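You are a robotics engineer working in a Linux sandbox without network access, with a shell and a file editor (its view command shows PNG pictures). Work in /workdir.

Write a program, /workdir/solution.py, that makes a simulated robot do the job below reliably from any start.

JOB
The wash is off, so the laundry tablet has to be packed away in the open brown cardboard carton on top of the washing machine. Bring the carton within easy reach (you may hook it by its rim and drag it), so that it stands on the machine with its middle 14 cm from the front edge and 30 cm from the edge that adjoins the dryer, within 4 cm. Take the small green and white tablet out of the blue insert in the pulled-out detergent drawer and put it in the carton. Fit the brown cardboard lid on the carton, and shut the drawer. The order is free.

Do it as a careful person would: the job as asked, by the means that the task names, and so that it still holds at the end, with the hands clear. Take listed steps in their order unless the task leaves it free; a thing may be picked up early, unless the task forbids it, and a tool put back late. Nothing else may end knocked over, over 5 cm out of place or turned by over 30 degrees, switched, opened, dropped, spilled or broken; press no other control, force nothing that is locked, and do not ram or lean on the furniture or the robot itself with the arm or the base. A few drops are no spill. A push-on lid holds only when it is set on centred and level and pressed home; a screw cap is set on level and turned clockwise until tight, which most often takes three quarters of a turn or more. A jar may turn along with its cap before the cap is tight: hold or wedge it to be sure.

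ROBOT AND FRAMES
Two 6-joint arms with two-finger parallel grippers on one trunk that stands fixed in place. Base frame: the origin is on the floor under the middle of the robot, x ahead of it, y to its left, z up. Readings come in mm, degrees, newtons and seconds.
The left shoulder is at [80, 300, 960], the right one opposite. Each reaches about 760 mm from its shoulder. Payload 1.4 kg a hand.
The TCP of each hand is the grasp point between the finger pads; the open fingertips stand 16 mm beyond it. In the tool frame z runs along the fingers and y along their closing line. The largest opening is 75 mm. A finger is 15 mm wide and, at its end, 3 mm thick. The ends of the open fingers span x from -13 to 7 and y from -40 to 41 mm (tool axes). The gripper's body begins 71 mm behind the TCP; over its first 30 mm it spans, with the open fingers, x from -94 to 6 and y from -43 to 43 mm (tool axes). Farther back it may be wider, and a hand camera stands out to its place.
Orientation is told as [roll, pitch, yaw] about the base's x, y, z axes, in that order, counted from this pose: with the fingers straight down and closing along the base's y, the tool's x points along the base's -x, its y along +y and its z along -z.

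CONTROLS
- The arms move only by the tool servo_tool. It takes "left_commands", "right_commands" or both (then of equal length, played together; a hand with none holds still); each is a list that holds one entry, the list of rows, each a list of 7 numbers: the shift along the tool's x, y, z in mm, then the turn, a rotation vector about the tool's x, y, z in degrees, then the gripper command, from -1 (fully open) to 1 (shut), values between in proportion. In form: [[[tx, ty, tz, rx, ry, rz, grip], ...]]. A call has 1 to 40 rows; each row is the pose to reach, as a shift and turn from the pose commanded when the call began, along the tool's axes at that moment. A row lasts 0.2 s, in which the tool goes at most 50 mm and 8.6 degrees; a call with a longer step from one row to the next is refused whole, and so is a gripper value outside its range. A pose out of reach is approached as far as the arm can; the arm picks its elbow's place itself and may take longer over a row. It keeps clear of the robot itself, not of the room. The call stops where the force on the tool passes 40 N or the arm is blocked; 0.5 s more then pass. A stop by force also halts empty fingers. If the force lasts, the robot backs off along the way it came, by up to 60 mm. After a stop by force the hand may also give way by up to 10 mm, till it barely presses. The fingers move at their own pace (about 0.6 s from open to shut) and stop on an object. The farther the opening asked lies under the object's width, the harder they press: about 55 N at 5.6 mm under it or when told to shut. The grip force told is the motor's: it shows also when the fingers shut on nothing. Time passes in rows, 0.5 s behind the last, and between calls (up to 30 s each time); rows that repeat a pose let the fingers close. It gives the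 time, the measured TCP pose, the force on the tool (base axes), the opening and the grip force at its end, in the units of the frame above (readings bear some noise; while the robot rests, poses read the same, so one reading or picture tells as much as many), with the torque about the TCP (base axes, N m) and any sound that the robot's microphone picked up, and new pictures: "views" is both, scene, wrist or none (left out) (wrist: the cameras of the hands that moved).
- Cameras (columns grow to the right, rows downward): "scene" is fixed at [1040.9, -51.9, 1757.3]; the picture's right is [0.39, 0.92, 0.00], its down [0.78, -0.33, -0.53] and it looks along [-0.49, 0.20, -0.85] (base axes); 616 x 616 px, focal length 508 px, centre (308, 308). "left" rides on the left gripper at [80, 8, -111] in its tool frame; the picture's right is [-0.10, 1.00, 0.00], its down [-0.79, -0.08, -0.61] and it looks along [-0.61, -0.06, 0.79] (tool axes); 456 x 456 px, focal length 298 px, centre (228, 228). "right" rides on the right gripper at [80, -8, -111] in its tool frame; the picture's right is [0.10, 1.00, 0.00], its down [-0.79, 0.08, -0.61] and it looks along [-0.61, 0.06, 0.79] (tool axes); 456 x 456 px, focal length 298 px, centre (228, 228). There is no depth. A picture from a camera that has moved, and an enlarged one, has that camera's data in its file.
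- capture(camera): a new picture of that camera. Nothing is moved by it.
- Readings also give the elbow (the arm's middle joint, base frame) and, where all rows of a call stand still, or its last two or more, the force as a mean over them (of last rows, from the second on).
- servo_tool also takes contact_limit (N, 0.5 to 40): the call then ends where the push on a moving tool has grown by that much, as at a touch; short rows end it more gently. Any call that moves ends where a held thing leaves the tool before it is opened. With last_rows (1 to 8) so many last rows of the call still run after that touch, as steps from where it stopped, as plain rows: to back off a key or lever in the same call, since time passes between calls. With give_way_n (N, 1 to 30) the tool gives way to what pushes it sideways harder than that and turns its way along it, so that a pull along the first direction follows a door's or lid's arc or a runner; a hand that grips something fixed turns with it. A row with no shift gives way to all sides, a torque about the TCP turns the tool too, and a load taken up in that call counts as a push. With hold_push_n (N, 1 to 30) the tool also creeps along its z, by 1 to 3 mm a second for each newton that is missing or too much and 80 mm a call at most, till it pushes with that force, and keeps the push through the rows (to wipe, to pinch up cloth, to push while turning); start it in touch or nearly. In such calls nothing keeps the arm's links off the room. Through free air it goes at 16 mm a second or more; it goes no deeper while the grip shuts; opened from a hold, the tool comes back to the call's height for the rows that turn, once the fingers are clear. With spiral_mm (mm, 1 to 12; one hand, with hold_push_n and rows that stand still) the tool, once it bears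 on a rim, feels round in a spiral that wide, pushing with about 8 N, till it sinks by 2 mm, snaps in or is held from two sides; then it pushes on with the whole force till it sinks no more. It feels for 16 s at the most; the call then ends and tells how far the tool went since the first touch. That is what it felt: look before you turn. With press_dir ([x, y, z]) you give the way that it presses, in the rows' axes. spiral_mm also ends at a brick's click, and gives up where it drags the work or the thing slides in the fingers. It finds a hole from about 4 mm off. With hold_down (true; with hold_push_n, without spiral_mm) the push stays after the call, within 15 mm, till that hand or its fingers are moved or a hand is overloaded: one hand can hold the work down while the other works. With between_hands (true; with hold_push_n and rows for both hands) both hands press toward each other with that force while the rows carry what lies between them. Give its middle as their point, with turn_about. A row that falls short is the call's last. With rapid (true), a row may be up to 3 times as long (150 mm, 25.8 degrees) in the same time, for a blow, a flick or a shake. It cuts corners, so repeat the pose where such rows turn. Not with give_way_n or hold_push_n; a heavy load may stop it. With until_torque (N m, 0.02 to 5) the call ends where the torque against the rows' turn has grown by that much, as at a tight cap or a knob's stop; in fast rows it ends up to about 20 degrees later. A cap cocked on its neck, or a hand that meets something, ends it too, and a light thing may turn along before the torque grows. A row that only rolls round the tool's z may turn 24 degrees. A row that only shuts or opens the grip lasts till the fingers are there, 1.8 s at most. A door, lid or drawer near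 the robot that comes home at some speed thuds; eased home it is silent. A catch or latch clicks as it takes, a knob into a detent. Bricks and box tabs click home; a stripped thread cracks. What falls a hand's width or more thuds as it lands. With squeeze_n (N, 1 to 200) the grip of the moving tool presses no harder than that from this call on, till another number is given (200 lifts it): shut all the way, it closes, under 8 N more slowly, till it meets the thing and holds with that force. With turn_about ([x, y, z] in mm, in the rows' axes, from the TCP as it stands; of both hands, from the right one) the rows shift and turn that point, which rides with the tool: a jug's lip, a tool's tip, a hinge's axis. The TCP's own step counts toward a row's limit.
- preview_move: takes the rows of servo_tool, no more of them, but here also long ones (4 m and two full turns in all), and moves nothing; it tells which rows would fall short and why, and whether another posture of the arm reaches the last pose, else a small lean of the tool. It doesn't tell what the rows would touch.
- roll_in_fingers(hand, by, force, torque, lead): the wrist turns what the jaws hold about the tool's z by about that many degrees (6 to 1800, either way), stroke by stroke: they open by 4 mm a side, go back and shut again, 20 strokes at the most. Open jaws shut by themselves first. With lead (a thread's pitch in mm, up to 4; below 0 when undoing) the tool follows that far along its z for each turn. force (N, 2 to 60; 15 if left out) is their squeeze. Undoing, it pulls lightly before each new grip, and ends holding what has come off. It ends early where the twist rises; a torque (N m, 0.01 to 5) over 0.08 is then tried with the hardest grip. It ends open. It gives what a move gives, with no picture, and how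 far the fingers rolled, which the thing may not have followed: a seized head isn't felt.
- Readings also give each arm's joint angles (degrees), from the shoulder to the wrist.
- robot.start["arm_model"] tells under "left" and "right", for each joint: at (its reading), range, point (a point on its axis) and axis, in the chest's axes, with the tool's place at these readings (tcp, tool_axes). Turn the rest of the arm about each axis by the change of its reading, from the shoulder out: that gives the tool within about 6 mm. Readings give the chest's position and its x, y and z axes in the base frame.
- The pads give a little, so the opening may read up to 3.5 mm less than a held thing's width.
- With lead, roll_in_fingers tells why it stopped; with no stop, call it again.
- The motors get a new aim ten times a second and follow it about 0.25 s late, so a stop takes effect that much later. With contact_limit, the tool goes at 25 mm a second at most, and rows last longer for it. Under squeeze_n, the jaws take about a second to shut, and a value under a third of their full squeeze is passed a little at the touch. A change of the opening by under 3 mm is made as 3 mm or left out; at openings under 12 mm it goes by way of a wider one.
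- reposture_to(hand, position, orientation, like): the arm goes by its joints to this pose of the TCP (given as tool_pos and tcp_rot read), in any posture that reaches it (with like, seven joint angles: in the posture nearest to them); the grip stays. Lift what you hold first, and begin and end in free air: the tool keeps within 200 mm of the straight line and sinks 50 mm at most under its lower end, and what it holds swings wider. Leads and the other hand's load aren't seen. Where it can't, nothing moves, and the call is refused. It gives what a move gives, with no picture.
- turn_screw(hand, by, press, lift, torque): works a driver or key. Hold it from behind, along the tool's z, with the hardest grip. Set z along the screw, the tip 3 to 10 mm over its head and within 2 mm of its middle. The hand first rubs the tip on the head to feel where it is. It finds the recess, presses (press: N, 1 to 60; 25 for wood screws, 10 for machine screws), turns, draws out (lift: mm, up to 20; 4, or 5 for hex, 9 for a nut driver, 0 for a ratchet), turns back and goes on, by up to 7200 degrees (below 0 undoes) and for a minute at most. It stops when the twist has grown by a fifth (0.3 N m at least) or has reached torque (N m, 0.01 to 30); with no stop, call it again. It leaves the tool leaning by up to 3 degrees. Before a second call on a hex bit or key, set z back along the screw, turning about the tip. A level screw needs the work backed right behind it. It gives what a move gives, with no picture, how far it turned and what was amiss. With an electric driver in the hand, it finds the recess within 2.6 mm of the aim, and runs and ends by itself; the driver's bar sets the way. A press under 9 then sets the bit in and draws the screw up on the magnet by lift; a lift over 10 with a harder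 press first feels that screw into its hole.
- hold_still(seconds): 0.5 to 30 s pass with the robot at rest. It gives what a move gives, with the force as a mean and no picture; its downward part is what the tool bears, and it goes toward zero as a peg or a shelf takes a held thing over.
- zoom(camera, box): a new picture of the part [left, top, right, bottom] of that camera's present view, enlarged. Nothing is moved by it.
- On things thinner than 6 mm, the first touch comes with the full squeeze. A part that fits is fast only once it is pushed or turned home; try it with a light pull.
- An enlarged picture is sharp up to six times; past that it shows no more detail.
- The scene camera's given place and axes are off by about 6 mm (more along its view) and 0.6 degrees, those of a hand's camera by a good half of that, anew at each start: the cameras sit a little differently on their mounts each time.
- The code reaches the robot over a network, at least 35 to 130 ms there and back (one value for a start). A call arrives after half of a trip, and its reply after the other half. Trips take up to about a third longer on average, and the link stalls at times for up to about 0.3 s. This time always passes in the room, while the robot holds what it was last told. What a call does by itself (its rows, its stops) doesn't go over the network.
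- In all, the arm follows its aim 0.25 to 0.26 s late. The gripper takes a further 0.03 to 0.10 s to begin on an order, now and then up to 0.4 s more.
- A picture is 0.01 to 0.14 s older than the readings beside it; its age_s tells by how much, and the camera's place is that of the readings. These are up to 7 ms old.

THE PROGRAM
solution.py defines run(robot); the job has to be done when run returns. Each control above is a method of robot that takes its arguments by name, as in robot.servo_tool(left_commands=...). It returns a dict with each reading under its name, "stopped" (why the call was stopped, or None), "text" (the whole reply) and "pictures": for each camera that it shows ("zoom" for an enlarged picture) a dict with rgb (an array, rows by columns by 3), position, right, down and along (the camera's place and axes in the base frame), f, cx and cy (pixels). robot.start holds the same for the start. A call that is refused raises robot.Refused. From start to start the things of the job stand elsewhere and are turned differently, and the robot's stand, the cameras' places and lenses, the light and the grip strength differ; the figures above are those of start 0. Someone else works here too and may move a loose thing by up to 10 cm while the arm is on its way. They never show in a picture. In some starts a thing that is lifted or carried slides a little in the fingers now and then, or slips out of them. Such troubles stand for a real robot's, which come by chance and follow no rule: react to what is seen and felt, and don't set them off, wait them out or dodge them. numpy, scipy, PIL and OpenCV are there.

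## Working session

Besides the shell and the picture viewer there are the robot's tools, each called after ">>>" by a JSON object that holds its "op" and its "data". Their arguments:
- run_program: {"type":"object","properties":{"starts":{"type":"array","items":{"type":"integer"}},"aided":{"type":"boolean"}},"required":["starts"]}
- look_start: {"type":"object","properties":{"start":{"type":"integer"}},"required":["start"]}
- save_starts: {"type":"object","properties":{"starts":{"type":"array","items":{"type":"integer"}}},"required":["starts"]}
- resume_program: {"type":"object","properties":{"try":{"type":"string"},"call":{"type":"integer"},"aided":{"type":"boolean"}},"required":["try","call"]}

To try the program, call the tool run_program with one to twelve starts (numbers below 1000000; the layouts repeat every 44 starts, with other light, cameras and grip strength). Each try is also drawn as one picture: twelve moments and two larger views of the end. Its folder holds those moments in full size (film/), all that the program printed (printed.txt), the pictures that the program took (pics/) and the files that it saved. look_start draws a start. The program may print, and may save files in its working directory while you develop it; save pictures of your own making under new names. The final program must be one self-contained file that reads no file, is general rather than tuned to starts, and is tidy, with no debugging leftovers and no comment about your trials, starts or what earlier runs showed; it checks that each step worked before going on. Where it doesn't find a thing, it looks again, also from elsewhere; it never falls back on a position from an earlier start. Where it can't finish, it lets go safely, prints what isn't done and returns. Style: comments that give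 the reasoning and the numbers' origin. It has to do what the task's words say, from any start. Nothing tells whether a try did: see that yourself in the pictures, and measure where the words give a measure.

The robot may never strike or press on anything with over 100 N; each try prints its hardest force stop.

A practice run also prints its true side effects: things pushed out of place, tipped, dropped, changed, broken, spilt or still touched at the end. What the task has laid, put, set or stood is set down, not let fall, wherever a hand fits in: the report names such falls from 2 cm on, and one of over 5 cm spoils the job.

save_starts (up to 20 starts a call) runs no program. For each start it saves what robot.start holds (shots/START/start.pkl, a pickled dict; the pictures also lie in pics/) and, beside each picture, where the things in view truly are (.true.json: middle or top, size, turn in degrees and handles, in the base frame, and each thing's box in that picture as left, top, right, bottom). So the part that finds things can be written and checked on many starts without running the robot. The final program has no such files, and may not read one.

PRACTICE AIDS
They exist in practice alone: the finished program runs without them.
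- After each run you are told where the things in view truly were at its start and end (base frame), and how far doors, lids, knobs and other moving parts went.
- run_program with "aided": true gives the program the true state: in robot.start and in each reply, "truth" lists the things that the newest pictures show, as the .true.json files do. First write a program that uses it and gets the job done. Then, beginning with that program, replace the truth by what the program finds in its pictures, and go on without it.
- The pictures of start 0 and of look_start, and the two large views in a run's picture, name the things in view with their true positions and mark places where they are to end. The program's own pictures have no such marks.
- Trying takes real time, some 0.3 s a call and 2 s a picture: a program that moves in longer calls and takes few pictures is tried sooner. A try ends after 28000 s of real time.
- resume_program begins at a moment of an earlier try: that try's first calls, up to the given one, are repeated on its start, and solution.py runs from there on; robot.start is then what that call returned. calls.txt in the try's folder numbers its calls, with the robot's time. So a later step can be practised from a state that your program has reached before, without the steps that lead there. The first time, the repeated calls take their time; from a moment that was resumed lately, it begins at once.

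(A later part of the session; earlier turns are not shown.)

```bash
cd /workdir; sed -n 1,290p src/70_job.py
```

```text
# ---------------------------------------------------------------- the job

CARD_SQUEEZE, LID_SQUEEZE, TABLET_SQUEEZE = 15.0, 22.0, 20.0    # N; gentle, yet well over the weights
LID_SAGGED = LID[2] - 4                     # an opening under this tells that the lid has turned in the grip
SLIDE_PUSH, HOME_PUSH = 8.0, 12.0           # N; of a fingertip on the lid
DRAWER_PUSH = 34.0                          # N; a catch takes 25 at the most, the joints' friction 8
MOST_STEPS, MOST_SETBACKS, MOST_SHOVES = 40, 14, 6         # the job needs about 8 steps when all goes well


def within_reach(plan, what):
    if not np.isfinite(plan.cost):
        raise Setback(f"neither hand can reach {what}")
    return plan


class Job:
    """Looks, picks the step that is due, does it, and looks again, till nothing is left."""

    def __init__(self, robot):
        self.link = Link(robot)
        self.arms = {hand: Arm(self.link, hand) for hand in HANDS}
        self.scene = Scene(self.link, self.arms)
        self.planner = Planner(self.scene, self.arms)
        self.rests, self.stance = {}, 0
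        self.ready = self.pressed = False
        self.slide_push, self.shoves, self.last_side = SLIDE_PUSH, 0, np.zeros(3)
        self.errand = None                  # while something is carried: how to put it back

    # -- deciding

    def next_step(self):
        """The step that is due, with its arguments; None when the job is done."""
        scene = self.scene
        if not scene.packed:
            return (self.seek_tablet,) if scene.tablet is None else self.packing_step()
        if scene.drawer_out:
            return self.shut_drawer, within_reach(self.planner.push_drawer(), "the drawer")
        return self.closing_step() if scene.covered else self.covering_step()

    def as_far_as_can(self, action, way, plan_for):
        """A step for the whole way, else for its first part; the rest follows with a new grip."""
        for end in () if way is None else (len(way), 8, 6, 4):
            plan = plan_for(way[:end])
            if np.isfinite(plan.cost):
                return action, plan, way[:end]
        return None

    def carton_step(self, way):
        return self.as_far_as_can(self.drag_carton, way, self.planner.drag)

    def lid_step(self, way):
        return self.as_far_as_can(self.slide_lid, way, self.planner.slide)

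    def packing_step(self):
        scene, planner = self.scene, self.planner
        picks = [planner.pick_tablet(arm, scene.tablet) for arm in self.arms.values()]
        picks.sort(key=lambda pick: pick[0].cost)
        picks = [pick for pick in picks if pick[0].cost < picks[0][0].cost + 25]
        # A lid far out is fetched first, since the carton at its goal may bar the way to it.
        if min(norm(scene.lid[:2, 3] - arm_base(hand)[:2]) for hand in HANDS) > 620:
            step = self.lid_step(planner.clearing_way())
            if step:
                return step
        if not picks:
            raise Setback("neither hand can reach the tablet")
        puts = [planner.put_tablet(plan.arm, scene.carton, width + 16).cost for plan, width, _ in picks]
        direct = (self.pack_tablet, *picks[np.argmin(puts)]) if min(puts) < np.inf else None
        # Where the hand would be cramped in the carton, that is first brought nearer.
        step = direct if min(puts) < ROOMY else None
        step = (step or self.carton_step(planner.packing_way([(plan.arm, width + 16) for plan, width, _ in picks]))
                or direct or self.relay_step(*picks[0]) or self.lid_step(planner.clearing_way()))
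        if not step:
            raise Setback("no way is found to bring tablet and carton together")
        return step

    def relay_step(self, plan, width, play):
        """Where one hand reaches the tablet and only the other the carton, it is passed by way of the top."""
        scene, planner = self.scene, self.planner
        other = next(arm for arm in self.arms.values() if arm is not plan.arm)
        relay = planner.relay_tablet(plan, width + 16, other)
        if relay is None or norm(relay[-1, :3, 3] - scene.tablet[:3, 3]) < 40:
            return None
        if planner.put_tablet(other, scene.carton, TABLET[0] + 16).cost < np.inf:
            return self.pack_tablet, plan, width, play, relay
        return self.carton_step(planner.packing_way([(other, TABLET[0] + 16)], relay))

    def covering_step(self):
        scene, planner = self.scene, self.planner

        def carton_way(to, lid):
            return scene.way(scene.carton, to, CARTON, (lid, LID))

        def lid_way(to, carton):
            return scene.way(scene.lid, to, LID, (carton, CARTON))

        for pick, grasp, lid, carton in itertools.islice(planner.lid_plans(), 150):
            if planner.lay_lid(pick.arm, grasp, scene.carton if carton is None else carton) is None:
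                continue
            if lid is None and carton is None:
                return self.put_lid_on, pick, grasp
            # Where both have to move, one goes first, past the other, which must then have a way too.
            step = None
            if lid is not None and (carton is None or carton_way(carton, lid) is not None):
                step = self.lid_step(lid_way(lid, scene.carton))
            if not step and carton is not None and (lid is None or lid_way(lid, carton) is not None):
                step = self.carton_step(carton_way(carton, scene.lid))
            if not step and lid is not None and lid_way(lid, scene.carton) is None:
                step = self.carton_step(planner.yielding_way(lid))
            if step:
                return step
        raise Setback("no way is found to put the lid on")

    def closing_step(self):
        scene, planner = self.scene, self.planner
        if not scene.seated:
            return self.seating_step()
        if not self.pressed:
            return self.press_lid, within_reach(planner.slide((scene.carton @ SEAT)[None]), "the lid")
        off = scene.off_goal(scene.carton)
        # Once it has been moved shut, the carton is left alone wherever it is surely good enough.
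        if off < (GOOD_ENOUGH if self.shoves else NEAR_GOAL):
            return None
        self.shoves += 1
        seat = scene.carton @ SEAT
        goal = planner.on_machine(*GOAL[:, None], seat[2, 3], yaw_of(seat))[0]
        step = self.lid_step(scene.way(seat, goal, LID, None)) if self.shoves <= MOST_SHOVES else None
        if step is None and off > GOOD_ENOUGH:
            raise Setback("no way is found to bring the shut carton to its place")
        return step

    def seating_step(self):
        scene = self.scene
        offset = (inverse(scene.carton) @ scene.lid)[:3, 3]
        # Lying level on the rim, the lid has to go in from where it overhangs.
        sides = scene.low_sides() or [np.sign(offset[i]) * np.eye(3)[i] for i in (0, 1)]
        options = [(self.planner.nudge(scene.carton, scene.lid, side, max(side @ offset, 0) + 10), side) for side in sides]
        # Two low sides take turns, since one may jam the other.
        plan, side = min(options, key=lambda option: option[0].cost + 100 * (option[1] @ self.last_side > 0))
        self.last_side = side
        step = (self.nudge_lid, plan, side) if plan.cost < np.inf else self.lid_step(self.planner.seating_way(sides))
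        if not step:
            raise Setback("neither hand can reach the lid's low side")
        return step

    # -- between the steps

    def stand_back(self):
        """Folds the empty arms away, out of the camera's sight; another stance gives it another view."""
        if self.errand:
            self.end_errand(done=False)
        for arm in self.arms.values():
            if arm.hand not in self.rests:
                self.rests[arm.hand] = self.planner.rest(arm)
            rest = self.rests[arm.hand][3 * self.stance % len(self.rests[arm.hand])]
            if norm(step_between(arm.aim, rest)) > 1:
                arm.travel(rest, self.scene.blocks(arm))

    def get_bearings(self):
        """The hands start low over the things; they rise by the shoulder alone before they swing."""
        scene = self.scene
        for arm in self.arms.values():
            scene.hand_view(arm)
            joints = arm_joints(arm.hand, arm.aim)
            joints[1] = max(joints[1] - 14, -40)
            arm.glide(arm_frames(arm.hand, joints)[3], pace=25)
        if scene.locate():
            scene.carton, scene.lid = scene.sight_boxes()
            scene.sight_soap()
            self.stand_back()
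            self.ready = scene.locate()
        if not self.ready:
            raise Unseen("the machine with its open drawer isn't to be seen")

    def approach(self, plan, gap, thing):
        """Brings the hand before a thing; gives the plan's poses as it has to aim them to meet that."""
        arm, scene = plan.arm, self.scene
        arm.grip(gap)
        arm.travel(plan.poses[0], scene.blocks(arm))
        if not scene.stands_still(thing):
            raise Setback(f"the {thing} has been moved")
        arm.settle(plan.poses[0])
        return moved(scene.hand_error(arm, scene.hand_view(arm), thing, plan.poses[1, :3, 3])) @ plan.poses

    @contextmanager
    def visit(self, plan, gap, thing, leave):
        """Approaches a thing and, whatever happens there, takes the hand away empty."""
        arm, poses = plan.arm, self.approach(plan, gap, thing)
        try:
            yield poses
        finally:
            if arm.gap != gap:
                arm.grip(gap)
            arm.glide(leave(arm.aim), pace=15)

    def take(self, arm, poses, width, squeeze, blocks, across=None):
        """Takes a thing by the poses (before, on, lifted), and notes how to put it back.

        For the lid, across leads from the side that is held to the far one.
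        """
        before, on, lifted = poses
        gap = arm.gap
        arm.reach(before)
        before = arm.aim                    # noted in free air, since a touch spoils the command's lead
        try:
            arm.reach(on)
            on = arm.aim
            arm.grip(0, squeeze_n=squeeze)
            if abs(arm.opening - width) > 7:
                raise arm.failure("the fingers missed")
            arm.glide(nudged(lifted, step_between(poses[0], before)))
            arm.settle(lifted, within=8, at_worst=np.inf)
        except Setback:
            arm.grip(gap)
            arm.glide(before)
            raise
        arm.trail = [arm.aim]
        self.errand = arm, gap, (before, on, arm.aim), blocks, across

    def end_errand(self, done=True):
        """After a setback the hand goes back the way it came, and what it holds goes back to its place."""
        arm, gap, (before, on, lifted), blocks, across = self.errand
        if not done:
            trail, arm.trail = arm.trail, []
            arm.glide(arm.aim, *trail[::-1], pace=20)
        if arm.holding:
            if across is not None and arm.opening < LID_SAGGED:
                self.right_lid(arm, on, across)
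            else:
                arm.travel(lifted, blocks(), pace=25)
            arm.glide(on)
            arm.grip(gap)
            arm.glide(before)
        self.errand, arm.load = None, arm.load[:0]

    def right_lid(self, arm, on, across):
        """If the grip loosens, the lid swings down till its skirt lies flat between the fingers.

        Its lower end is stood where that lay before, and the hand comes down round it in an arc,
        bearing on it lightly; fingers that point upward help to start that.  Once the lid leans well,
        the fingers open, lest they squeeze it out, and the lower one lets it down.
        """
        length, angles = norm(across), np.radians(np.arange(90, 45, -10))
        axis = np.cross(across / length, [0, 0, 1])
        for rise in (24, 16, 8, 0):
            arc = [nudged(on, np.append((1 - np.cos(angle)) * across + [0, 0, np.sin(angle) * (length - 36)],
                                        np.sin(angle) * rise * axis)) for angle in angles]
            if joint_slack(arm_joints(arm.hand, np.array(arc))).min() > 0:
                break
        arm.glide(*(shift(z=RIM + length + 25 - pose[2, 3]) @ pose for pose in (arm.aim, arc[0])), pace=15)
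        arm.glide(*arc, pace=7)
        arm.grip(LID_GAP)
        arm.glide(shift(z=22) @ on, pace=7)

    # -- the steps

    def seek_tablet(self):
        """Where the scene camera can't see the tablet, a hand's camera looks from above."""
        scene = self.scene
        view, insert = scene.overview, scene.insert[:3, 3] - [0, 0, INSERT[2] / 2]
        rim = sorted(placed(scene.carton, corners(CARTON)[1::2]), key=view.depth)
        behind = [("carton", view.on_level(view.pixels(corner), TOP)) for corner in rim[1:]]
        for thing, place in (("insert", insert), ("carton", scene.carton[:3, 3] - [0, 0, 30]), *behind,
                             ("insert", insert + 45 * scene.machine[:3, 1])):
            plan = self.planner.peek(place)
            if np.isfinite(plan.cost):
                plan.arm.grip(WIDEST)
                plan.arm.travel(plan.poses[0], scene.blocks(plan.arm))
                view = scene.hand_view(plan.arm)
                scene.hand_error(plan.arm, view, thing, place)
                scene.note_tablet(scene.sight_tablet(view))
                if scene.tablet is not None:
                    return
        raise Unseen("the tablet isn't to be seen")

    def drag_carton(self, plan, way):
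        arm, scene = plan.arm, self.scene
        with self.visit(plan, WALL_GAP, "carton", lambda tool: backed(tool, 40, 35)) as (before, on, *_):
            arm.reach(before, on)
            arm.grip(0, squeeze_n=CARD_SQUEEZE)
            held = way @ inverse(way[0]) @ arm.pose
            scene.carton = way[-1]
            arm.glide(*(arm.offset(pose) for pose in held), pace=14)
            arm.settle(held[-1], within=4)
            # The closing fingers have shifted the carton by the arm's error, so the camera sees it home.
            for _ in range(2):
                now = scene.measure(way[-1], CARTON, SLID_SPREAD, [(scene.lid, LID)])
                if now is None or not 5 < displacement(now, way[-1]) < 60:
                    break
                arm.reach(way[-1] @ inverse(levelled(now, CARTON)) @ arm.pose)
```

```bash
cd /workdir; sed -n 290,520p src/70_job.py
```

```text
    @contextmanager
    def pressing(self, plan, force):
        """A fingertip bears on the lid with about that force; yields the commands for its way."""
        arm, up, along = plan.arm, np.eye(3)[2], plan.poses[1, :3, 2]
        # Far out the arm gives way by 0.9 mm a newton, and the soft wrist by 3 more across the fingers.
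        lever = np.clip(norm((plan.poses[1, :3, 3] - arm_base(arm.hand))[:2]) / 480, 0.7, 1)
        give = force * (0.9 * lever ** 2 * up + 3.0 * (up - along[2] * along))
        with self.visit(plan, 0, "lid", lambda tool: moved(give + 34 * up) @ tool) as (_, *touch, _):
            arm.reach(shift(z=14) @ touch[0])
            commands = [moved(-give) @ arm.offset(pose) for pose in touch]
            arm.glide(commands[0], pace=7)
            lead = arm.aim[:3, 3] - arm.pose[:3, 3]
            yield commands
            # The arm is still bent by the friction and would fling the lid on as the finger lifts.
            arm.glide(moved((arm.pose[:3, 3] + lead - arm.aim[:3, 3]) * [1, 1, 0]) @ arm.aim, pace=12)

    def slide_lid(self, plan, way):
        """Slides the lid, and the carton if it is on that.  It lags, so the camera sees it home."""
        arm, scene = plan.arm, self.scene
        with self.pressing(plan, self.slide_push) as commands:
            for _ in range(6):
                start, was = arm.pose[:3, 3], scene.lid[:3, 3]
                arm.glide(*commands, pace=12)
                step = (arm.pose[:3, 3] - start) * [1, 1, 0]
                if not scene.follow_lid(step) or norm(scene.lid[:3, 3] - was) < 0.6 * norm(step) - 5:
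                    self.slide_push = min(self.slide_push + 2, HOME_PUSH)
                    raise arm.failure("the finger has slipped on the lid")
                miss = (way[-1, :3, 3] - scene.lid[:3, 3]) * [1, 1, 0]
                if not 5 < norm(miss) < 70:
                    break
                commands = [moved(miss) @ arm.aim]

    def nudge_lid(self, plan, side):
        """Pushes a low skirt in, by strokes, till the one opposite drops or the carton goes along instead."""
        arm, scene = plan.arm, self.scene
        start, level = scene.carton, not scene.low_sides()
        inward = -start[:3, :3] @ side
        with self.visit(plan, NUDGE_GAP, "lid", lambda tool: moved(-35 * inward) @ tool) as (clear, close, _):
            arm.reach(clear)
            arm.shun()                      # if it has to be done again, then in another way
            arm.glide(arm.offset(close), pace=8)
            for _ in range(5):
                # The skirt rises as it goes in; fingers that kept their height would jam it.
                stroke = max((scene.carton[:3, 3] - scene.lid[:3, 3]) @ inward, 0) + 8
                arm.glide(moved(stroke * (inward + [0, 0, 0.2])) @ arm.aim, pace=8)
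                if not scene.measure_covered([scene.carton]) or scene.seated or displacement(scene.carton, start) > 12:
                    break
                print("stroke", round(stroke), (inverse(scene.carton) @ scene.lid)[:3, 3].round(), round(tilt_of(scene.lid), 1))
                if not level and not any(low @ side > 0 for low in scene.low_sides()):
                    break

    def press_lid(self, plan):
        with self.pressing(plan, HOME_PUSH):
            self.pressed = True

    def pack_tablet(self, plan, width, play, relay=None):
        """Takes the tablet to the carton, or by the poses of a relay to where the other hand can get it."""
        arm, scene = plan.arm, self.scene
        above, near, on = self.approach_tablet(plan, width + play)
        self.take(arm, (near, on, above), width, TABLET_SQUEEZE, lambda: scene.blocks(arm))
        arm.load = np.array([[0, 0, TIP - 7, 20.0]])
        if relay is None:
            entry, *down = self.hold_tablet_over_carton(arm, width + 16)
        else:
            entry, *down = relay
            arm.travel(entry, scene.blocks(arm), pace=28)
        arm.reach(entry)
        arm.glide(*(arm.offset(pose) for pose in down), pace=8)
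        arm.settle(down[-1], within=4, at_worst=22)         # the tablet may meet the floor early
        scene.packed = relay is None and arm.holding
        arm.grip(width + 14)
        arm.glide(*(arm.offset(pose) for pose in [*down[-2::-1], entry]), pace=12)
        self.end_errand()

    def approach_tablet(self, plan, gap):
        """Like approach.  In the insert, that tells the hand's error better than the small tablet does."""
        arm, scene = plan.arm, self.scene
        expected = scene.tablet[:3, 3]
        arm.grip(gap)
        arm.travel(plan.poses[0], scene.blocks(arm))
        arm.settle(plan.poses[0])
        view, in_insert = scene.hand_view(arm), scene.in_drawer(expected)
        fix = scene.hand_error(arm, view, "insert" if in_insert else "tablet", expected)
        scene.tablet = None                 # whatever comes of this, it has to be found anew
        # From a flat hand the insert's wall hides the tablet, in part or wholly.
        seen, whole = scene.sight_tablet(view, 0.1), scene.sight_tablet(view, 0.72)
        if not in_insert if seen is None else norm(seen[:2, 3] - expected[:2]) > 28:
            raise arm.failure("the tablet isn't where it was")
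        print("tablet off", None if seen is None else (seen[:3, 3] - expected).round(1), whole is not None)
        return moved(fix + (0 if whole is None else (whole[:3, 3] - expected) * [1, 1, 0])) @ plan.poses

    def hold_tablet_over_carton(self, arm, gap):
        """Carries the tablet to where the carton now is; gives the poses from there to its floor."""
        scene = self.scene
        for _ in range(3):
            plan = self.planner.put_tablet(arm, scene.carton, gap)
            if not np.isfinite(plan.cost):
                break
            arm.travel(plan.poses[0], scene.blocks(arm), pace=28)
            if scene.stands_still("carton"):
                arm.settle(plan.poses[0])
                return moved(scene.hand_error(arm, scene.hand_view(arm), "carton", plan.poses[2, :3, 3])) @ plan.poses
            scene.find_carton()
        raise Setback("the carton has been moved too far to put the tablet in")

    def shut_drawer(self, plan):
        """Pushes the drawer in, and on till its catch is heard or the push is firm."""
        arm, scene = plan.arm, self.scene
        inward = scene.machine[:3, 1]
        with self.visit(plan, 0, "drawer", lambda tool: moved(-45 * inward) @ arm.offset(arm.pose)) as (before, *_, home):
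            arm.reach(before)
            at_home = arm.offset(home)
            # Fingers that point along the runners are stiff, so the robot's own force stop may come first.
            with suppress(Stopped):
                reply = arm.glide(moved(-22 * inward) @ at_home, pace=9)
                for _ in range(22):
                    short = (home[:3, 3] - arm.pose[:3, 3]) @ inward
                    if norm(arm.force) > DRAWER_PUSH or ("heard" in reply and short < 20):
                        break
                    # The soft arm swerves under the push, so half of that is taken out at each step.
                    swerve = step_between(arm.pose, home)
                    swerve[:3] -= (swerve[:3] @ inward) * inward
                    step = 3 if norm(arm.force) > 24 else 6
                    reply = arm.glide(moved(step * inward) @ nudged(arm.aim, swerve / 2), pace=4)
            short = (home[:3, 3] - arm.pose[:3, 3]) @ inward
            print("drawer", short.round(1), arm.force.round(1))
            arm.glide(moved(-max(short + 10, 0) * inward) @ at_home)
            # The readings may be 15 mm off, and after a stop the hand gives way by 10.
            scene.drawer_out = 0 if short < 28 else short

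    def put_lid_on(self, pick, grasp):
        arm, scene = pick.arm, self.scene
        grasps, outs, _ = self.planner.lid_grasps
        self.pressed = False
        look, *poses = self.approach(pick, LID_GAP, "lid")
        arm.reach(look)
        self.take(arm, poses, LID[2], LID_SQUEEZE, lambda: scene.blocks(arm, lid=False),
                  across=-scene.lid[:3, :3] @ (outs[grasp] * LID))
        lid = scene.measure_held(pick.poses[2] @ inverse(poses[1]) @ arm.pose, inverse(grasps[grasp]),
                                 others=[(scene.carton, CARTON)])
        lids, held = self.hold_lid_over_carton(arm, grasp, inverse(arm.pose) @ lid)
        _, down, drawn, level = lids @ inverse(held)
        arm.reach(shift(z=24) @ down)
        arm.lower(down)
        arm.glide(arm.offset(drawn), arm.offset(level), pace=5)
        arm.grip(WIDEST)
        arm.trail = []
        arm.glide(moved(50 * lids[-1, :3, :3] @ outs[grasp]) @ arm.aim, pace=8)
        scene.lid = lids[-1]
        self.end_errand()

    def hold_lid_over_carton(self, arm, grasp, held):
        """Carries the lid to where the carton now is; gives its poses from there on, and that in the hand."""
        scene = self.scene
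        x, y = combinations(np.linspace(-82, 82, 8), np.linspace(-52, 52, 6))
        for _ in range(3):
            lids = self.planner.lay_lid(arm, grasp, scene.carton)
            if lids is None:
                break
            # The load is taken thicker than it is, since the arm sags on its way.
            arm.load = np.insert(placed(held, np.stack([x, y, 0 * x], -1)), 3, 27, 1)
            arm.travel(shift(z=15) @ lids[0] @ inverse(held), scene.blocks(arm, lid=False), pace=25)
            if arm.opening < LID_SAGGED:
                raise Setback("the lid has slipped in the fingers")
            arm.reach(lids[0] @ inverse(held))
            # The arm's error changes with its posture, so the lid is measured again where it counts.
            lid = scene.measure_held(arm.pose, held, behind=[(scene.carton, CARTON)])
            print("held change", step_between(arm.pose @ held, lid).round(1))
            held = inverse(arm.pose) @ lid
            now = scene.measure(scene.carton, CARTON, FLAT_SPREAD, [(lid, LID)])
            if now is not None and displacement(now, scene.carton) < 7:
                return lids, held
            scene.find_carton(lid)
            # An open carton is easily fetched back, a shut one isn't; but the lid needs its place to wait in.
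            if (scene.off_stage(scene.carton) > 25 and scene.beyond_goal(scene.carton) > -20
                    and footprint_gap(scene.carton, CARTON, scene.lid, LID) > 12):
                break
        raise Setback("the carton has been moved too far to put the lid on")

    # -- all of it

    def advance(self):
        """Looks and does one step; tells whether there was one left."""
        scene = self.scene
        if not self.ready:
            self.get_bearings()
        self.stand_back()
        scene.survey()
        scene.check_drawer()
        if not scene.covered:
            scene.find_tablet()
        step = self.next_step()
        if step is not None:
            action, *arguments = step
            action(*arguments)
        return step is not None

    def work(self):
        setbacks = 0
        for _ in range(MOST_STEPS):
            try:
                if setbacks == MOST_SETBACKS or not self.advance():
                    break
            except Setback as setback:
                print("Setback:", setback)
                setbacks += 1
                self.stance += isinstance(setback, Unseen)
        if self.ready:
            with suppress(Setback):
                self.stand_back()
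        self.report()

    def report(self):
        scene = self.scene
        placed_well = scene.carton is not None and scene.off_goal(scene.carton) < GOAL_TOLERANCE
        parts = (("the tablet isn't in the carton", scene.packed), ("the drawer isn't shut", not scene.drawer_out),
                 ("the lid isn't home", self.pressed and scene.seated), ("the carton isn't in its place", placed_well))
        missing = [words for words, done in parts if not done]
        print("Not done: " + "; ".join(missing) if missing else "Done.")


def run(robot):
    Job(robot).work()
```

```bash
cd /workdir; cat src/20_arm.py src/40_motion.py
```

```text
# ---------------------------------------------------------------- the arm's model

# Link lengths and offsets, read off robot.start["arm_model"].
UPPER_ARM, FOREARM, FOREARM_BEND, WRIST_LINK = 264.0, 252.2, 13.8, 74.2
HAND_LENGTH, FINGER_OFFSET, SHOULDER_OFFSET = 166.0, 44.6, 20.0
TIP = 16.0                                  # the fingertips stand this far beyond the TCP
WIDEST = 75.0
HAND_CAMERA = shift(80, 0, -111) @ turn("y", -38) @ turn("z", 90)       # in the tool's frame
# Joints as used here: swing, shoulder, elbow, wrist pitch, wrist yaw, roll; left-turning for
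# both arms.  The elbow stays bent and the wrist yaw short of its singular ends.
JOINT_LOW = np.array([-140.0, -80.0, 32.0, -88.0, -76.0, -118.0])
JOINT_HIGH = np.array([140.0, 118.0, 170.0, 88.0, 76.0, 118.0])


def arm_base(hand):
    return np.array([60.0, 300.0 if hand == "left" else -300.0, 960.0])


def bearing(hand, point):
    away = point - arm_base(hand)
    return np.degrees(np.arctan2(away[..., 1], away[..., 0]))


def arm_frames(hand, joints):
    """Frames at the elbow, the wrist's pitch axis, its yaw axis and the TCP."""
    swing, shoulder, elbow, pitch, yaw, roll = np.moveaxis(joints, -1, 0)
    at_elbow = (moved(arm_base(hand)) @ turn("z", swing) @ shift(SHOULDER_OFFSET)
                @ turn("y", shoulder) @ shift(z=UPPER_ARM))
    at_pitch = at_elbow @ turn("y", elbow - FOREARM_BEND) @ shift(z=FOREARM)
    at_yaw = at_pitch @ turn("y", pitch + FOREARM_BEND) @ shift(z=WRIST_LINK)
    tool = at_yaw @ turn("x", -yaw) @ turn("z", roll) @ shift(FINGER_OFFSET, 0, HAND_LENGTH)
    return at_elbow, at_pitch, at_yaw, tool


def arm_joints(hand, tool):
    """The joints for a tool pose (elbow up); out of reach, those of the stretched arm toward it."""
    wrist = placed(tool, [[-FINGER_OFFSET, 0, -HAND_LENGTH]])[..., 0, :] - arm_base(hand)
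    swing = np.degrees(np.arctan2(wrist[..., 1], wrist[..., 0]))
    local = turn("z", -swing) @ tool
    yaw = np.degrees(np.arcsin(np.clip(local[..., 1, 2], -1, 1)))
    slope = np.arctan2(local[..., 0, 2], local[..., 2, 2]) % (2 * np.pi)
    out = norm(wrist[..., :2]) - SHOULDER_OFFSET - WRIST_LINK * np.sin(slope)
    up = wrist[..., 2] - WRIST_LINK * np.cos(slope)
    bend = np.arccos(np.clip((out ** 2 + up ** 2 - UPPER_ARM ** 2 - FOREARM ** 2)
                             / (2 * UPPER_ARM * FOREARM), -1, 0.99))
    shoulder = np.degrees(np.arctan2(out, up) - np.arctan2(FOREARM * np.sin(bend),
                                                           UPPER_ARM + FOREARM * np.cos(bend)))
    elbow, slope = np.degrees(bend) + FOREARM_BEND, np.degrees(slope)
    roll = yaw_of(turn("x", yaw) @ turn("y", -slope) @ local)
    return np.stack([swing, shoulder, elbow, slope - shoulder - elbow, yaw, roll], -1)


def joint_slack(joints):
    """Degrees to the nearest limit; 2 mm count as one at the arm's full stretch, and at the wrist's
    nearest place to the swing axis, where the real arm would flip to another posture."""
    _, shoulder, elbow, pitch, *_ = np.radians(np.moveaxis(joints, -1, 0))
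    bend = elbow - np.radians(FOREARM_BEND)
    reach_left = (UPPER_ARM + FOREARM) * (1 - np.cos(bend / 2)) - 6
    wrist_out = (UPPER_ARM * np.sin(shoulder) + FOREARM * np.sin(shoulder + bend)
                 + WRIST_LINK * np.sin(shoulder + elbow + pitch)) - 50
    return np.minimum(np.minimum(joints - JOINT_LOW, JOINT_HIGH - joints).min(-1), np.minimum(reach_left, wrist_out) / 2)


# The hand as balls (x, y, z, radius) in the tool's frame, sized from enlarged pictures.  A finger
# is a flat plate inside and a wedge outside; its y counts from the inner face.
FINGER_BALLS = np.array([[3, 2, 13, 3], [-4, 2, 13, 3], [2, 3, 4, 5], [-8, 3, 4, 5], [1, 5, -8, 6], [-14, 5, -8, 6],
                         [-1, 7, -22, 8], [-22, 6, -22, 7], [-3, 10, -36, 10], [-31, 7, -37, 9],
                         [-4, 13, -52, 12], [-30, 10, -52, 11], [-55, 8, -53, 10], [-82, 7, -56, 10]], float)
BODY_BALLS = np.array([[x, y, -78, 17] for x in (-10, -44, -78) for y in (-27, 27)]
                      + [[-45, 0, z, 32] for z in (-105, -140, -175)]
                      + [[10, 0, -122, 10], [35, 0, -122, 10], [58, 0, -122, 10], [84, 0, -122, 19]], float)
FINGERS = range(2 * len(FINGER_BALLS))      # where these lie among an arm's balls
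FINGER_ENDS = [i + k * len(FINGER_BALLS) for k in (0, 1) for i in range(8)]
LIMBS = (slice(0, -7), slice(-7, -3), slice(-3, None))      # hand, forearm and upper arm


def hand_balls(gap):
    finger = FINGER_BALLS + [0, gap / 2, 0, 0]
    return np.vstack([finger, finger * [1, -1, 1, 1], BODY_BALLS])


def arm_balls(hand, joints, gap):
    """Centres and radii of the balls that fill the hand and the arm."""
    at_elbow, at_pitch, at_yaw, tool = arm_frames(hand, joints)
    parts = [(tool, hand_balls(gap)),
             (at_yaw, np.array([[-62, 0, -5, 44.0]])),
             (at_pitch, np.array([[0, 0, 0, 46], [0, 0, -65, 36], [0, 0, -125, 38], [0, 0, -185, 42.0]])),
             (at_elbow, np.array([[0, 0, 0, 58], [0, 0, -70, 40], [0, 0, -140, 38.0]]))]
    return (np.concatenate([placed(frame, balls[:, :3]) for frame, balls in parts], -2),
            np.concatenate([balls[:, 3] for _, balls in parts]))


# ---------------------------------------------------------------- obstacles

def block(low, high, frame=np.eye(4)):
    """An obstacle: the pose of a box's middle and its size."""
    low, high = np.array(low, float), np.array(high, float)
    return frame @ moved((low + high) / 2), high - low


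def hollow(pose, size, wall):
    """The four walls and the floor of an open box."""
    x, y, z = size / 2
    return [block(low, high, pose) for low, high in (
        ((-x, -y, -z), (wall - x, y, z)), ((x - wall, -y, -z), (x, y, z)),
        ((-x, -y, -z), (x, wall - y, z)), ((-x, y - wall, -z), (x, y, z)),
        ((-x, -y, -z), (x, y, wall - z)))]


def distance_to(blocks, points):
    """Distance of points (..., n, 3) from the nearest block, negative inside."""
    flat = np.ascontiguousarray(np.insert(np.float32(points).reshape(-1, 3), 3, 1, 1).T)
    nearest = np.full(flat.shape[1], np.inf, np.float32)
    for pose, size in blocks:
        over = np.abs(np.float32(inverse(pose)[:3]) @ flat) - np.float32(size[:, None] / 2)
        distance = np.sqrt((np.maximum(over, 0) ** 2).sum(0)) + np.minimum(over.max(0), 0)
        nearest = np.minimum(nearest, distance)
    return nearest.reshape(points.shape[:-1])


def hand_room(tools, blocks, gap, skip=()):
    """The least distance of the hand alone from the blocks."""
    balls = np.delete(hand_balls(gap), list(skip), 0)
    return (distance_to(blocks, placed(tools, balls[:, :3])) - balls[:, 3]).min(-1)


def footprint_gap(pose_a, size_a, pose_b, size_b):
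    """The widest gap along any side's normal between two upright boxes, negative if they overlap."""
    gaps = []
    for one, size, other, other_size in ((pose_a, size_a, pose_b, size_b), (pose_b, size_b, pose_a, size_a)):
        seen = inverse(one) @ other
        reach = np.abs(seen[..., :2, :3]) @ (other_size / 2)
        gaps.append((np.abs(seen[..., :2, 3]) - reach - size[:2] / 2).max(-1))
    return np.maximum(*gaps)
# ---------------------------------------------------------------- moving

def tight(margin, roomy):
    """The cost of a margin: 0 from roomy on, 10 at none, infinite below."""
    return np.where(margin >= 0, 10 * np.maximum(1 - margin / roomy, 0) ** 2, np.inf)


class Link:
    """The robot, and its latest readings."""

    def __init__(self, robot):
        self.robot, self.readings = robot, robot.start

    def call(self, name, **arguments):
        try:
            reply = getattr(self.robot, name)(**arguments)
        except self.robot.Refused as refusal:
            raise Setback(f"{name} was refused: {refusal}")
        if "left_tool_pos" in reply:
            self.readings = reply
        return reply


class Arm:
    """One arm.  Rows count from the commanded pose, which isn't read back, so it is kept here."""

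    def __init__(self, link, hand):
        self.link, self.hand = link, hand
        self.aim, self.gap = self.pose, min(self.opening, WIDEST)
        self.load = np.zeros((0, 4))        # balls in the tool's frame that fill what is carried
        self.trail = [self.aim]             # the poses commanded since the hand was last in free air
        self.shunned = np.zeros((0, 6))     # joints at which something went wrong

    @property
    def pose(self):
        roll, pitch, yaw = self.link.readings[self.hand + "_tcp_rot"]
        return (moved(self.link.readings[self.hand + "_tool_pos"])
                @ turn("z", yaw) @ turn("y", pitch) @ turn("x", roll) @ DOWN)

    @property
    def opening(self):
        return self.link.readings[self.hand + "_finger_gap"]

    @property
    def force(self):
        return np.array(self.link.readings[self.hand + "_wrist_force"])

    @property
    def holding(self):
        return self.gap == 0 and self.opening > 1.3         # a 3 mm card reads about 2 between the pads

    def shun(self):
        """Later plans keep away from this posture if they can."""
        self.shunned = np.vstack([self.shunned, arm_joints(self.hand, self.pose)])

    def failure(self, reason, kind=Setback):
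        """A setback to be raised, for which this posture is to blame."""
        self.shun()
        return kind(reason)

    def balls(self):
        return arm_balls(self.hand, arm_joints(self.hand, self.pose), self.opening)

    def hull(self):
        """The arm as blocks, for the other one to keep clear of."""
        swing = turn("z", arm_joints(self.hand, self.pose)[0])
        centres, radii = self.balls()
        low, high = (placed(inverse(swing), centres) + side * radii[:, None] for side in (-1, 1))
        return [block(low[limb].min(0), high[limb].max(0), swing) for limb in LIMBS]

    def play(self, poses, **options):
        """Runs through the poses, one a row, and gives the last reply."""
        # A row beyond the arm's stretch would end the call, so it is drawn in.
        poses = arm_frames(self.hand, arm_joints(self.hand, np.array(poses)))[3]
        for first in range(0, len(poses), 40):
            part = poses[first:first + 40]
            steps = inverse(self.aim) @ part
            rows = np.column_stack([steps[:, :3, 3], Rotation.from_matrix(steps[:, :3, :3]).as_rotvec(degrees=True),
                                    np.full(len(part), 1 - 2 * self.gap / WIDEST)])
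            reply = self.link.call("servo_tool", **{self.hand + "_commands": [rows.tolist()]}, **options)
            fell_short = "out of reach" in reply["text"] and norm(part[-1, :3, 3] - self.pose[:3, 3]) > 35
            if reply["stopped"] or fell_short:
                self.aim = self.pose
                raise self.failure(reply["stopped"] or "the hand fell short", Stopped)
            self.aim = part[-1]
            self.trail += list(part)
        return reply

    def glide(self, *goals, pace=10.0):
        """Goes straight from pose to pose, by pace mm a row at most."""
        poses = [self.aim]
        for goal in goals:
            start, step = poses[-1], step_between(poses[-1], goal)
            count = int(max(norm(step[:3]) / pace, norm(step[3:]) / min(pace / 4, 7))) + 1
            poses += [nudged(start, step * (i + 1) / count) for i in range(count)]
        return self.play(poses[1:])

    def offset(self, goal):
        """The command for a goal near by: it keeps the present lead of the command over the tool."""
        return nudged(goal, step_between(self.pose, self.aim))

    def settle(self, goal, within=2.5, at_worst=13.0):
        """Takes out what the soft joints left over; far out and loaded they sag by up to 25 mm."""
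        for _ in range(3):
            miss = step_between(self.pose, goal)
            if norm(miss[:3]) < within and norm(miss[3:]) < within / 2:
                return
            aim = nudged(self.aim, 0.85 * miss)
            lead = aim[:3, 3] - goal[:3, 3]
            self.glide(moved(lead * (32 / max(norm(lead), 32) - 1)) @ aim)
        if norm(goal[:3, 3] - self.pose[:3, 3]) > at_worst:
            raise self.failure("something holds the hand back")

    def reach(self, *goals):
        """Goes slowly through poses near by and settles on the last."""
        self.glide(*(self.offset(goal) for goal in goals), pace=8)
        self.settle(goals[-1])

    def lower(self, goal):
        """Goes down to a pose where it may touch, and makes up for the friction that holds it short."""
        self.glide(self.offset(goal), pace=5)
        for _ in range(2):
            short = self.pose[2, 3] - goal[2, 3]
            if short > 2:
                self.glide(shift(z=-short) @ self.aim, pace=5)

    def grip(self, gap, **options):
        self.gap = gap
        return self.play([self.aim], **options)

    def clearance(self, joints, blocks, gap, skip=()):
        """The least distance of the arm from the blocks."""
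        centres, radii = arm_balls(self.hand, joints, gap)
        radii[list(skip)] = -1000
        return (distance_to(blocks, centres) - radii).min(-1)

    def laden_clearances(self, joints, blocks):
        """The distance from each block, with the fingers as they are and with what they carry."""
        centres, radii = arm_balls(self.hand, joints, self.gap)
        centres = np.concatenate([centres, placed(arm_frames(self.hand, joints)[3], self.load[:, :3])], -2)
        radii = np.append(radii, self.load[:, 3])
        return np.stack([(distance_to([one], centres) - radii).min(-1) for one in blocks], -1)

    def rate(self, paths, blocks, gap, spare, slack=0.0, skip=()):
        """A cost for each path (..., poses, 4, 4): 0 if it is roomy, infinite if it can't be run.

        It needs spare mm to all blocks and slack degrees to all joint limits.
        """
        joints = arm_joints(self.hand, paths)
        free = joint_slack(joints).min(-1) - slack
        able = (free > 0) & (np.abs(np.diff(joints, axis=-2)).max((-2, -1), initial=0) < 70)
        cost = np.where(able, tight(free, 20), np.inf)
        for failed in self.shunned:
            cost += 20 * (np.abs(joints - failed).max(-1) < 10).any(-1)
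        if blocks and able.any():
            cost[able] += tight(self.clearance(joints[able], blocks, gap, skip).min(-1) - spare, 15)
        return cost

    def routes(self, start, goal):
        """Ways from joints to joints, the likeliest first: straight up and over, swung over, at random."""
        heights = np.array([0, 40, 80, 130])
        raised = arm_joints(self.hand, shift(z=heights) @ arm_frames(self.hand, np.array([[start], [goal]]))[3])
        for a, b in sorted(itertools.product(range(len(heights)), repeat=2), key=sum):
            yield np.array([start, raised[0, a], raised[1, b], goal])
        lift = np.array([0, -1.0, 0, 0, 0, 0])
        for a, b in sorted(itertools.product((0, 10, 18, 30, 45), repeat=2), key=sum):
            yield np.array([start, start + a * lift, goal + b * lift, goal])
        rng = np.random.default_rng(0)
        for width in np.linspace(5, 35, 400):
            yield np.array([start, *(end + width * (lift + 0.7 * rng.normal(size=6)) for end in (start, goal)), goal])

    def clear_route(self, goal, blocks):
        """A route with 35 mm to spare, for sag and error, or else the roomiest.  A block that is nearer
        than that at the start or the goal only has to be left behind steadily."""
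        ends = arm_joints(self.hand, np.array([self.aim, goal]))
        spare = self.laden_clearances(ends, blocks)
        low, high = np.minimum(JOINT_LOW, ends.min(0)), np.maximum(JOINT_HIGH, ends.max(0))
        best, most = None, 5.0
        for tried, route in enumerate(self.routes(*ends)):
            route = np.clip(route, low, high)
            joints = np.concatenate([np.linspace(a, b, int(np.abs(b - a).max() / 1.5) + 2)
                                     for a, b in zip(route, route[1:])])
            if joint_slack(joints).min() < min(joint_slack(ends).min(), 0) - 1:
                continue
            tips = arm_frames(self.hand, joints)[3][:, :3, 3]
            way = np.cumsum(np.append(0, norm(np.diff(tips, axis=0))))[:, None]
            due = np.minimum(spare[0] + 0.1 * way, spare[1] + 0.1 * (way[-1] - way)) - 4
            clear = self.laden_clearances(joints, blocks)
            room = clear.min(initial=np.inf, where=clear < due)
            if room > most:
                best, most = route, room
            if most >= max(35 - tried / 5, 18):
                break
        if best is None:
            raise Setback(f"the {self.hand} arm has no clear way")
        return best

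    def travel(self, goal, blocks, pace=36.0):
        """Goes to a pose through free air."""
        route = self.clear_route(goal, blocks)
        rows = []
        for a, b in zip(route, route[1:]):
            count = 1
            while np.abs(b - a).max() > 0.01:
                leg = arm_frames(self.hand, np.linspace(a, b, count + 1))[3]
                steps = np.array([step_between(p, q) for p, q in zip(leg, leg[1:])])
                if norm(steps[:, :3]).max() < pace and norm(steps[:, 3:]).max() < pace / 4.5:
                    rows += [*leg[1:], leg[-1]]             # the repeated row keeps the corner
                    break
                count += 1
        try:
            self.play(rows or [goal])
        finally:
            self.trail = [self.aim]
```

```bash
cd /workdir/dev; cat t5.py; cat plansim.py | head -80; cat wrap.py
```

```text
from fake import *
import sys
for i in range(int(sys.argv[1]),60,2):
    r=Fake(i); l=Link(r); arms={h:Arm(l,h) for h in HANDS}; sc=Scene(l,arms); T=r.T
    assert sc.locate(); sc.carton,sc.lid=sc.sight_boxes(); sc.sight_soap()
    tab=sc.sight_tablet(sc.close_view(sc.insert[:3,3],100)); t0=sc.sight_tablet(sc.overview)
    E=[e(sc.carton,T['keepsake box']),e(sc.lid,T['keepsake box lid']),e(tab,T['laundry tablet']),e(t0,T['laundry tablet'])]
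    if max(np.abs(x).max() for x in E)>8: print(i,*[x.round() for x in E])
    for st in (1,.6,.35):
        t=T['keepsake box']; ok=any(np.abs(e(p,t)).max()<22 for p in search_box(sc.overview,sc.machine,CARTON,(),st))
        if not ok: print('  ',i,'strict',st,'misses')
"ideal execution of the plans on the true layout"
import sys,time
from fake import *
def setup(i):
    r=Fake(i); j=Job(r); sc=j.scene; T=r.T
    t=T['laundry tablet']; sc.machine=standing(*t['centre'][:2],0,t['yaw']+90)
    P=lambda n:standing(*T[n]['centre'],T[n]['yaw'])
    sc.carton=levelled(P('keepsake box'),CARTON); sc.lid=levelled(P('keepsake box lid'),LID); sc.tablet=P('laundry tablet')
    sc.soap=(P('laundry soap bar'),SOAP) if 'laundry soap bar' in T else None
    sc.insert=sc.machine@shift(z=768); sc.overview=View(r.start['pictures']['scene'])
    j.link.readings=dict(r.start)
    return j
def put(j,arm,pose):
    e=Rotation.from_matrix((pose@inverse(DOWN))[:3,:3]).as_euler('xyz',degrees=True)
    j.link.readings[arm.hand+'_tool_pos']=pose[:3,3]; j.link.readings[arm.hand+'_tcp_rot']=e; arm.aim=pose
def desc(plan,k):
    p=plan.poses[k]; q=arm_joints(plan.arm.hand,p)
    return f"{plan.arm.hand[0]} c{plan.cost:.0f} dip{np.degrees(np.arcsin(-p[2,2])):.0f} q{q[3:].round().astype(int).tolist()}"
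def where(sc,p): return f"({sc.local(p[:3,3])[0]:.0f},{sc.local(p[:3,3])[1]:.0f},{wrapped(yaw_of(p)-yaw_of(sc.machine),180):.0f})"
def nud(j,arm,g):
    c=j.scene.carton; L=j.planner.lay_lid(arm,g,c); o=(inverse(c)@L[-1])[:2,3]; r=[]
    i=np.argmax(abs(o)); w0=np.sign(o[i])*np.eye(3)[i]; w1=np.cross([0,0,1],w0)
    for w in (w0,w1,-w1,-w0):
        p=j.planner.nudge(c,c@askew(SKIRT*w,12*w),w,20); r.append(f"{p.cost:.0f}")
    return f"fit{arm.rate((L@j.planner.lid_grasps[0][g])[None],j.scene.blocks(arm,carton=False,lid=False),25,6)[0]:.0f} N"+'/'.join(r)
def sim(i,noise=1):
    rng=np.random.default_rng(i); j=setup(i); sc=j.scene; out=[]; t0=time.time()
    for n in ('drag_carton','slide_lid','pack_tablet','shut_drawer','put_lid_on'): setattr(j,n,n)
    for a in j.arms.values(): put(j,a,j.planner.rest(a)[0])
    out.append(f"carton{where(sc,sc.carton)} lid{where(sc,sc.lid)} M{sc.machine[:2,3].round()}")
    def rough(p): return nudged(p,noise*rng.normal(size=6)*[3,3,0,0,0,2.5])
    for k in range(14):
        try: name,*a=j.next_step()
        except Setback as s: out.append('FAIL '+str(s)); break
        if name=='drag_carton': sc.carton=rough(a[1][-1]); out.append(f"drag {len(a[1])} {where(sc,a[1][-1])} {desc(a[0],1)}")
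        if name=='slide_lid': sc.lid=rough(a[1][-1]); out.append(f"slide {len(a[1])} {where(sc,a[1][-1])} {desc(a[0],1)}")
        if name=='pack_tablet' and len(a)>3:
            t=a[3][-1]@inverse(a[0].poses[-1])@sc.tablet; sc.tablet=rough(levelled(t,TABLET)); out.append(f"RELAY {where(sc,t)} {desc(a[0],-1)}"); continue
        if name=='pack_tablet': sc.packed=True; out.append(f"pick w{a[1]:.0f}+{a[2]} {desc(a[0],-1)} put {desc(j.planner.put_tablet(a[0].arm,sc.carton,a[1]+16),-1)}")
        if name=='shut_drawer':
            sc.drawer_out=0; out.append("drawer "+(desc(a[0],-1)+f" v{(sc.machine[:3,1]@a[0].poses[-1][:3,2]):.2f}" if a[0].arm else 'FAIL'))
        if name=='put_lid_on': out.append(f"LID {desc(a[0],2)} off {sc.off_goal(sc.carton):.0f} G{j.planner.lid_grasps[0][a[1]][:2,3].round()} {nud(j,a[0].arm,a[1])}"); break
    else: out.append('FAIL loop')
    print(i,f"{time.time()-t0:.0f}s",' | '.join(out),flush=True)
if __name__=='__main__':
    for i in eval(sys.argv[1]): sim(i)
"development wrapper: logs the calls, the steps and the truth; restores the state on a resume"
import sys,pickle,glob,os,time,traceback
import numpy as np
import sol
from sol import *
np.set_printoptions(linewidth=220,suppress=True)
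NAMES={'keepsake box':'carton','keepsake box lid':'lid','laundry tablet':'tablet','washing machine detergent drawer':'drawer','detergent insert':'insert','laundry soap bar':'soap'}
class Proxy:
    def __init__(s,robot): s.r=robot; s.start=robot.start; s.Refused=robot.Refused; s.log=[]; s.T={}; s.n=0; s.job=None; s.note(robot.start); s.trace=open('trace.txt','w')
    def note(s,r):
        ch=[]
        for t in r.get('truth',[]) or []:
            k=NAMES.get(t['name'])
            if k:
                v=(t.get('centre'),t.get('yaw'),t.get('tilt'))
                if k not in s.T or v!=(s.T[k].get('centre'),s.T[k].get('yaw'),s.T[k].get('tilt')): ch.append(f"{k} {v}")
                s.T[k]=t
        return ch
    def __getattr__(s,name):
        def f(**k):
            r=getattr(s.r,name)(**k); s.n+=1; s.log.append((name,k,r)); ch=s.note(r)
            who=[x.name for x in traceback.extract_stack() if x.filename.endswith('sol.py')][2:-1]
            line=f"{s.n} {'.'.join(who)} "
            for h in HANDS:
                if h+'_commands' in k:
                    extra=[l for l in r['text'].split('\n') if not l.startswith(('left_','right_','chest','time_s')) and 'joints allow' not in l]
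                    line+=f"{h[0]} x{len(k[h+'_commands'][0])} t{r['time_s']} {r[h+'_tool_pos']} {r[h+'_tcp_rot']} F{r[h+'_wrist_force']} gap {r[h+'_finger_gap']} {r[h+'_grip_force']} {r['stopped'] or ''} {extra or ''}"
            print(line,*ch,file=s.trace,flush=True)
            return r
        return f
def err(p,t,period=180):
    if p is None or t is None: return None
    return np.append(p[:3,3]-t['centre'],wrapped(yaw_of(p)-t['yaw'],period)).round(1).tolist()
def where(sc,p): return None if p is None else f"({sc.local(p[:3,3])[0]:.0f},{sc.local(p[:3,3])[1]:.0f},{wrapped(yaw_of(p)-yaw_of(sc.machine),180):.0f})"
SC=('mounts','camera_error','white','machine','carton','lid','soap','insert','tablet','drawer_out','packed')
def run(robot,verbose=True,prepare=None):
    P=Proxy(robot); job=Job(P); sc=job.scene; states={}
    ns=job.next_step; steps=[]; notes=open('notes.txt','w')
    def note(*a):
        print(*a,file=notes,flush=True); print('#',*a,file=P.trace,flush=True)
        if str(a[0]).startswith(('Setback','Done','Not')): steps.append('<'+' '.join(map(str,a)).replace('Setback: ','')[:90]+'>')
    sol.print=note
    def key(r): return (round(r['time_s'],1),*r['left_tool_pos'],*r['right_tool_pos'])
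    def next_step():
        states[key(job.link.readings)]=pickle.dumps(({k:getattr(sc,k) for k in SC},{k:v for k,v in job.__dict__.items() if k not in('link','arms','scene','planner','next_step','get_bearings')},{h:(a.aim,a.gap) for h,a in job.arms.items()}))
        pickle.dump(states,open('states.pkl','wb'))
        t=time.process_time(); st=ns()
        e=' '.join(f"{k}{err(getattr(sc,k),P.T.get(k))}" for k in ('carton','lid','tablet') if k in P.T and not(k=='tablet' and sc.packed))
        d=''
        if st and len(st)>1 and isinstance(st[1],Plan) and st[1].arm:
            d=f"{st[1].arm.hand} c{st[1].cost:.0f} dip{np.degrees(np.arcsin(-st[1].poses[1][2,2])):.0f}"
            if len(st)>2 and isinstance(st[2],np.ndarray) and st[2].ndim==3: d+=' to '+where(sc,st[2][-1])
        steps.append(f"{st[0].__name__.split('_')[0] if st else 'end'}{P.n}")
        note(f"[{P.n}] C{where(sc,sc.carton)} L{where(sc,sc.lid)} {e} -> {st and st[0].__name__} {d} {time.process_time()-t:.0f}s")
        return st
    job.next_step=next_step
    if robot.start['time_s']>1 and not getattr(prepare,'own',0):
        best=(1e9,None)
        for f in sorted(glob.glob('/workdir/runs/*/states.pkl')):
            for k,v in pickle.load(open(f,'rb')).items():
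                d=np.abs(np.subtract(k,key(robot.start))).sum()
                if d<=best[0]: best=(d,v,f)
        print('state',round(best[0],1),best[2],key(robot.start))
        a,b,c=pickle.loads(best[1]); sc.__dict__.update(a); job.__dict__.update(b)
        for h in c: job.arms[h].aim,job.arms[h].gap=c[h]
    if prepare: prepare(job)
    try: job.work()
    finally:
        print(*steps)
        for n,k,r in P.log:
            for p in r.get('pictures',{}).values(): p['rgb']=np.asarray(p['rgb'],np.uint8)
        pickle.dump(P.log,open('log.pkl','wb'))
```

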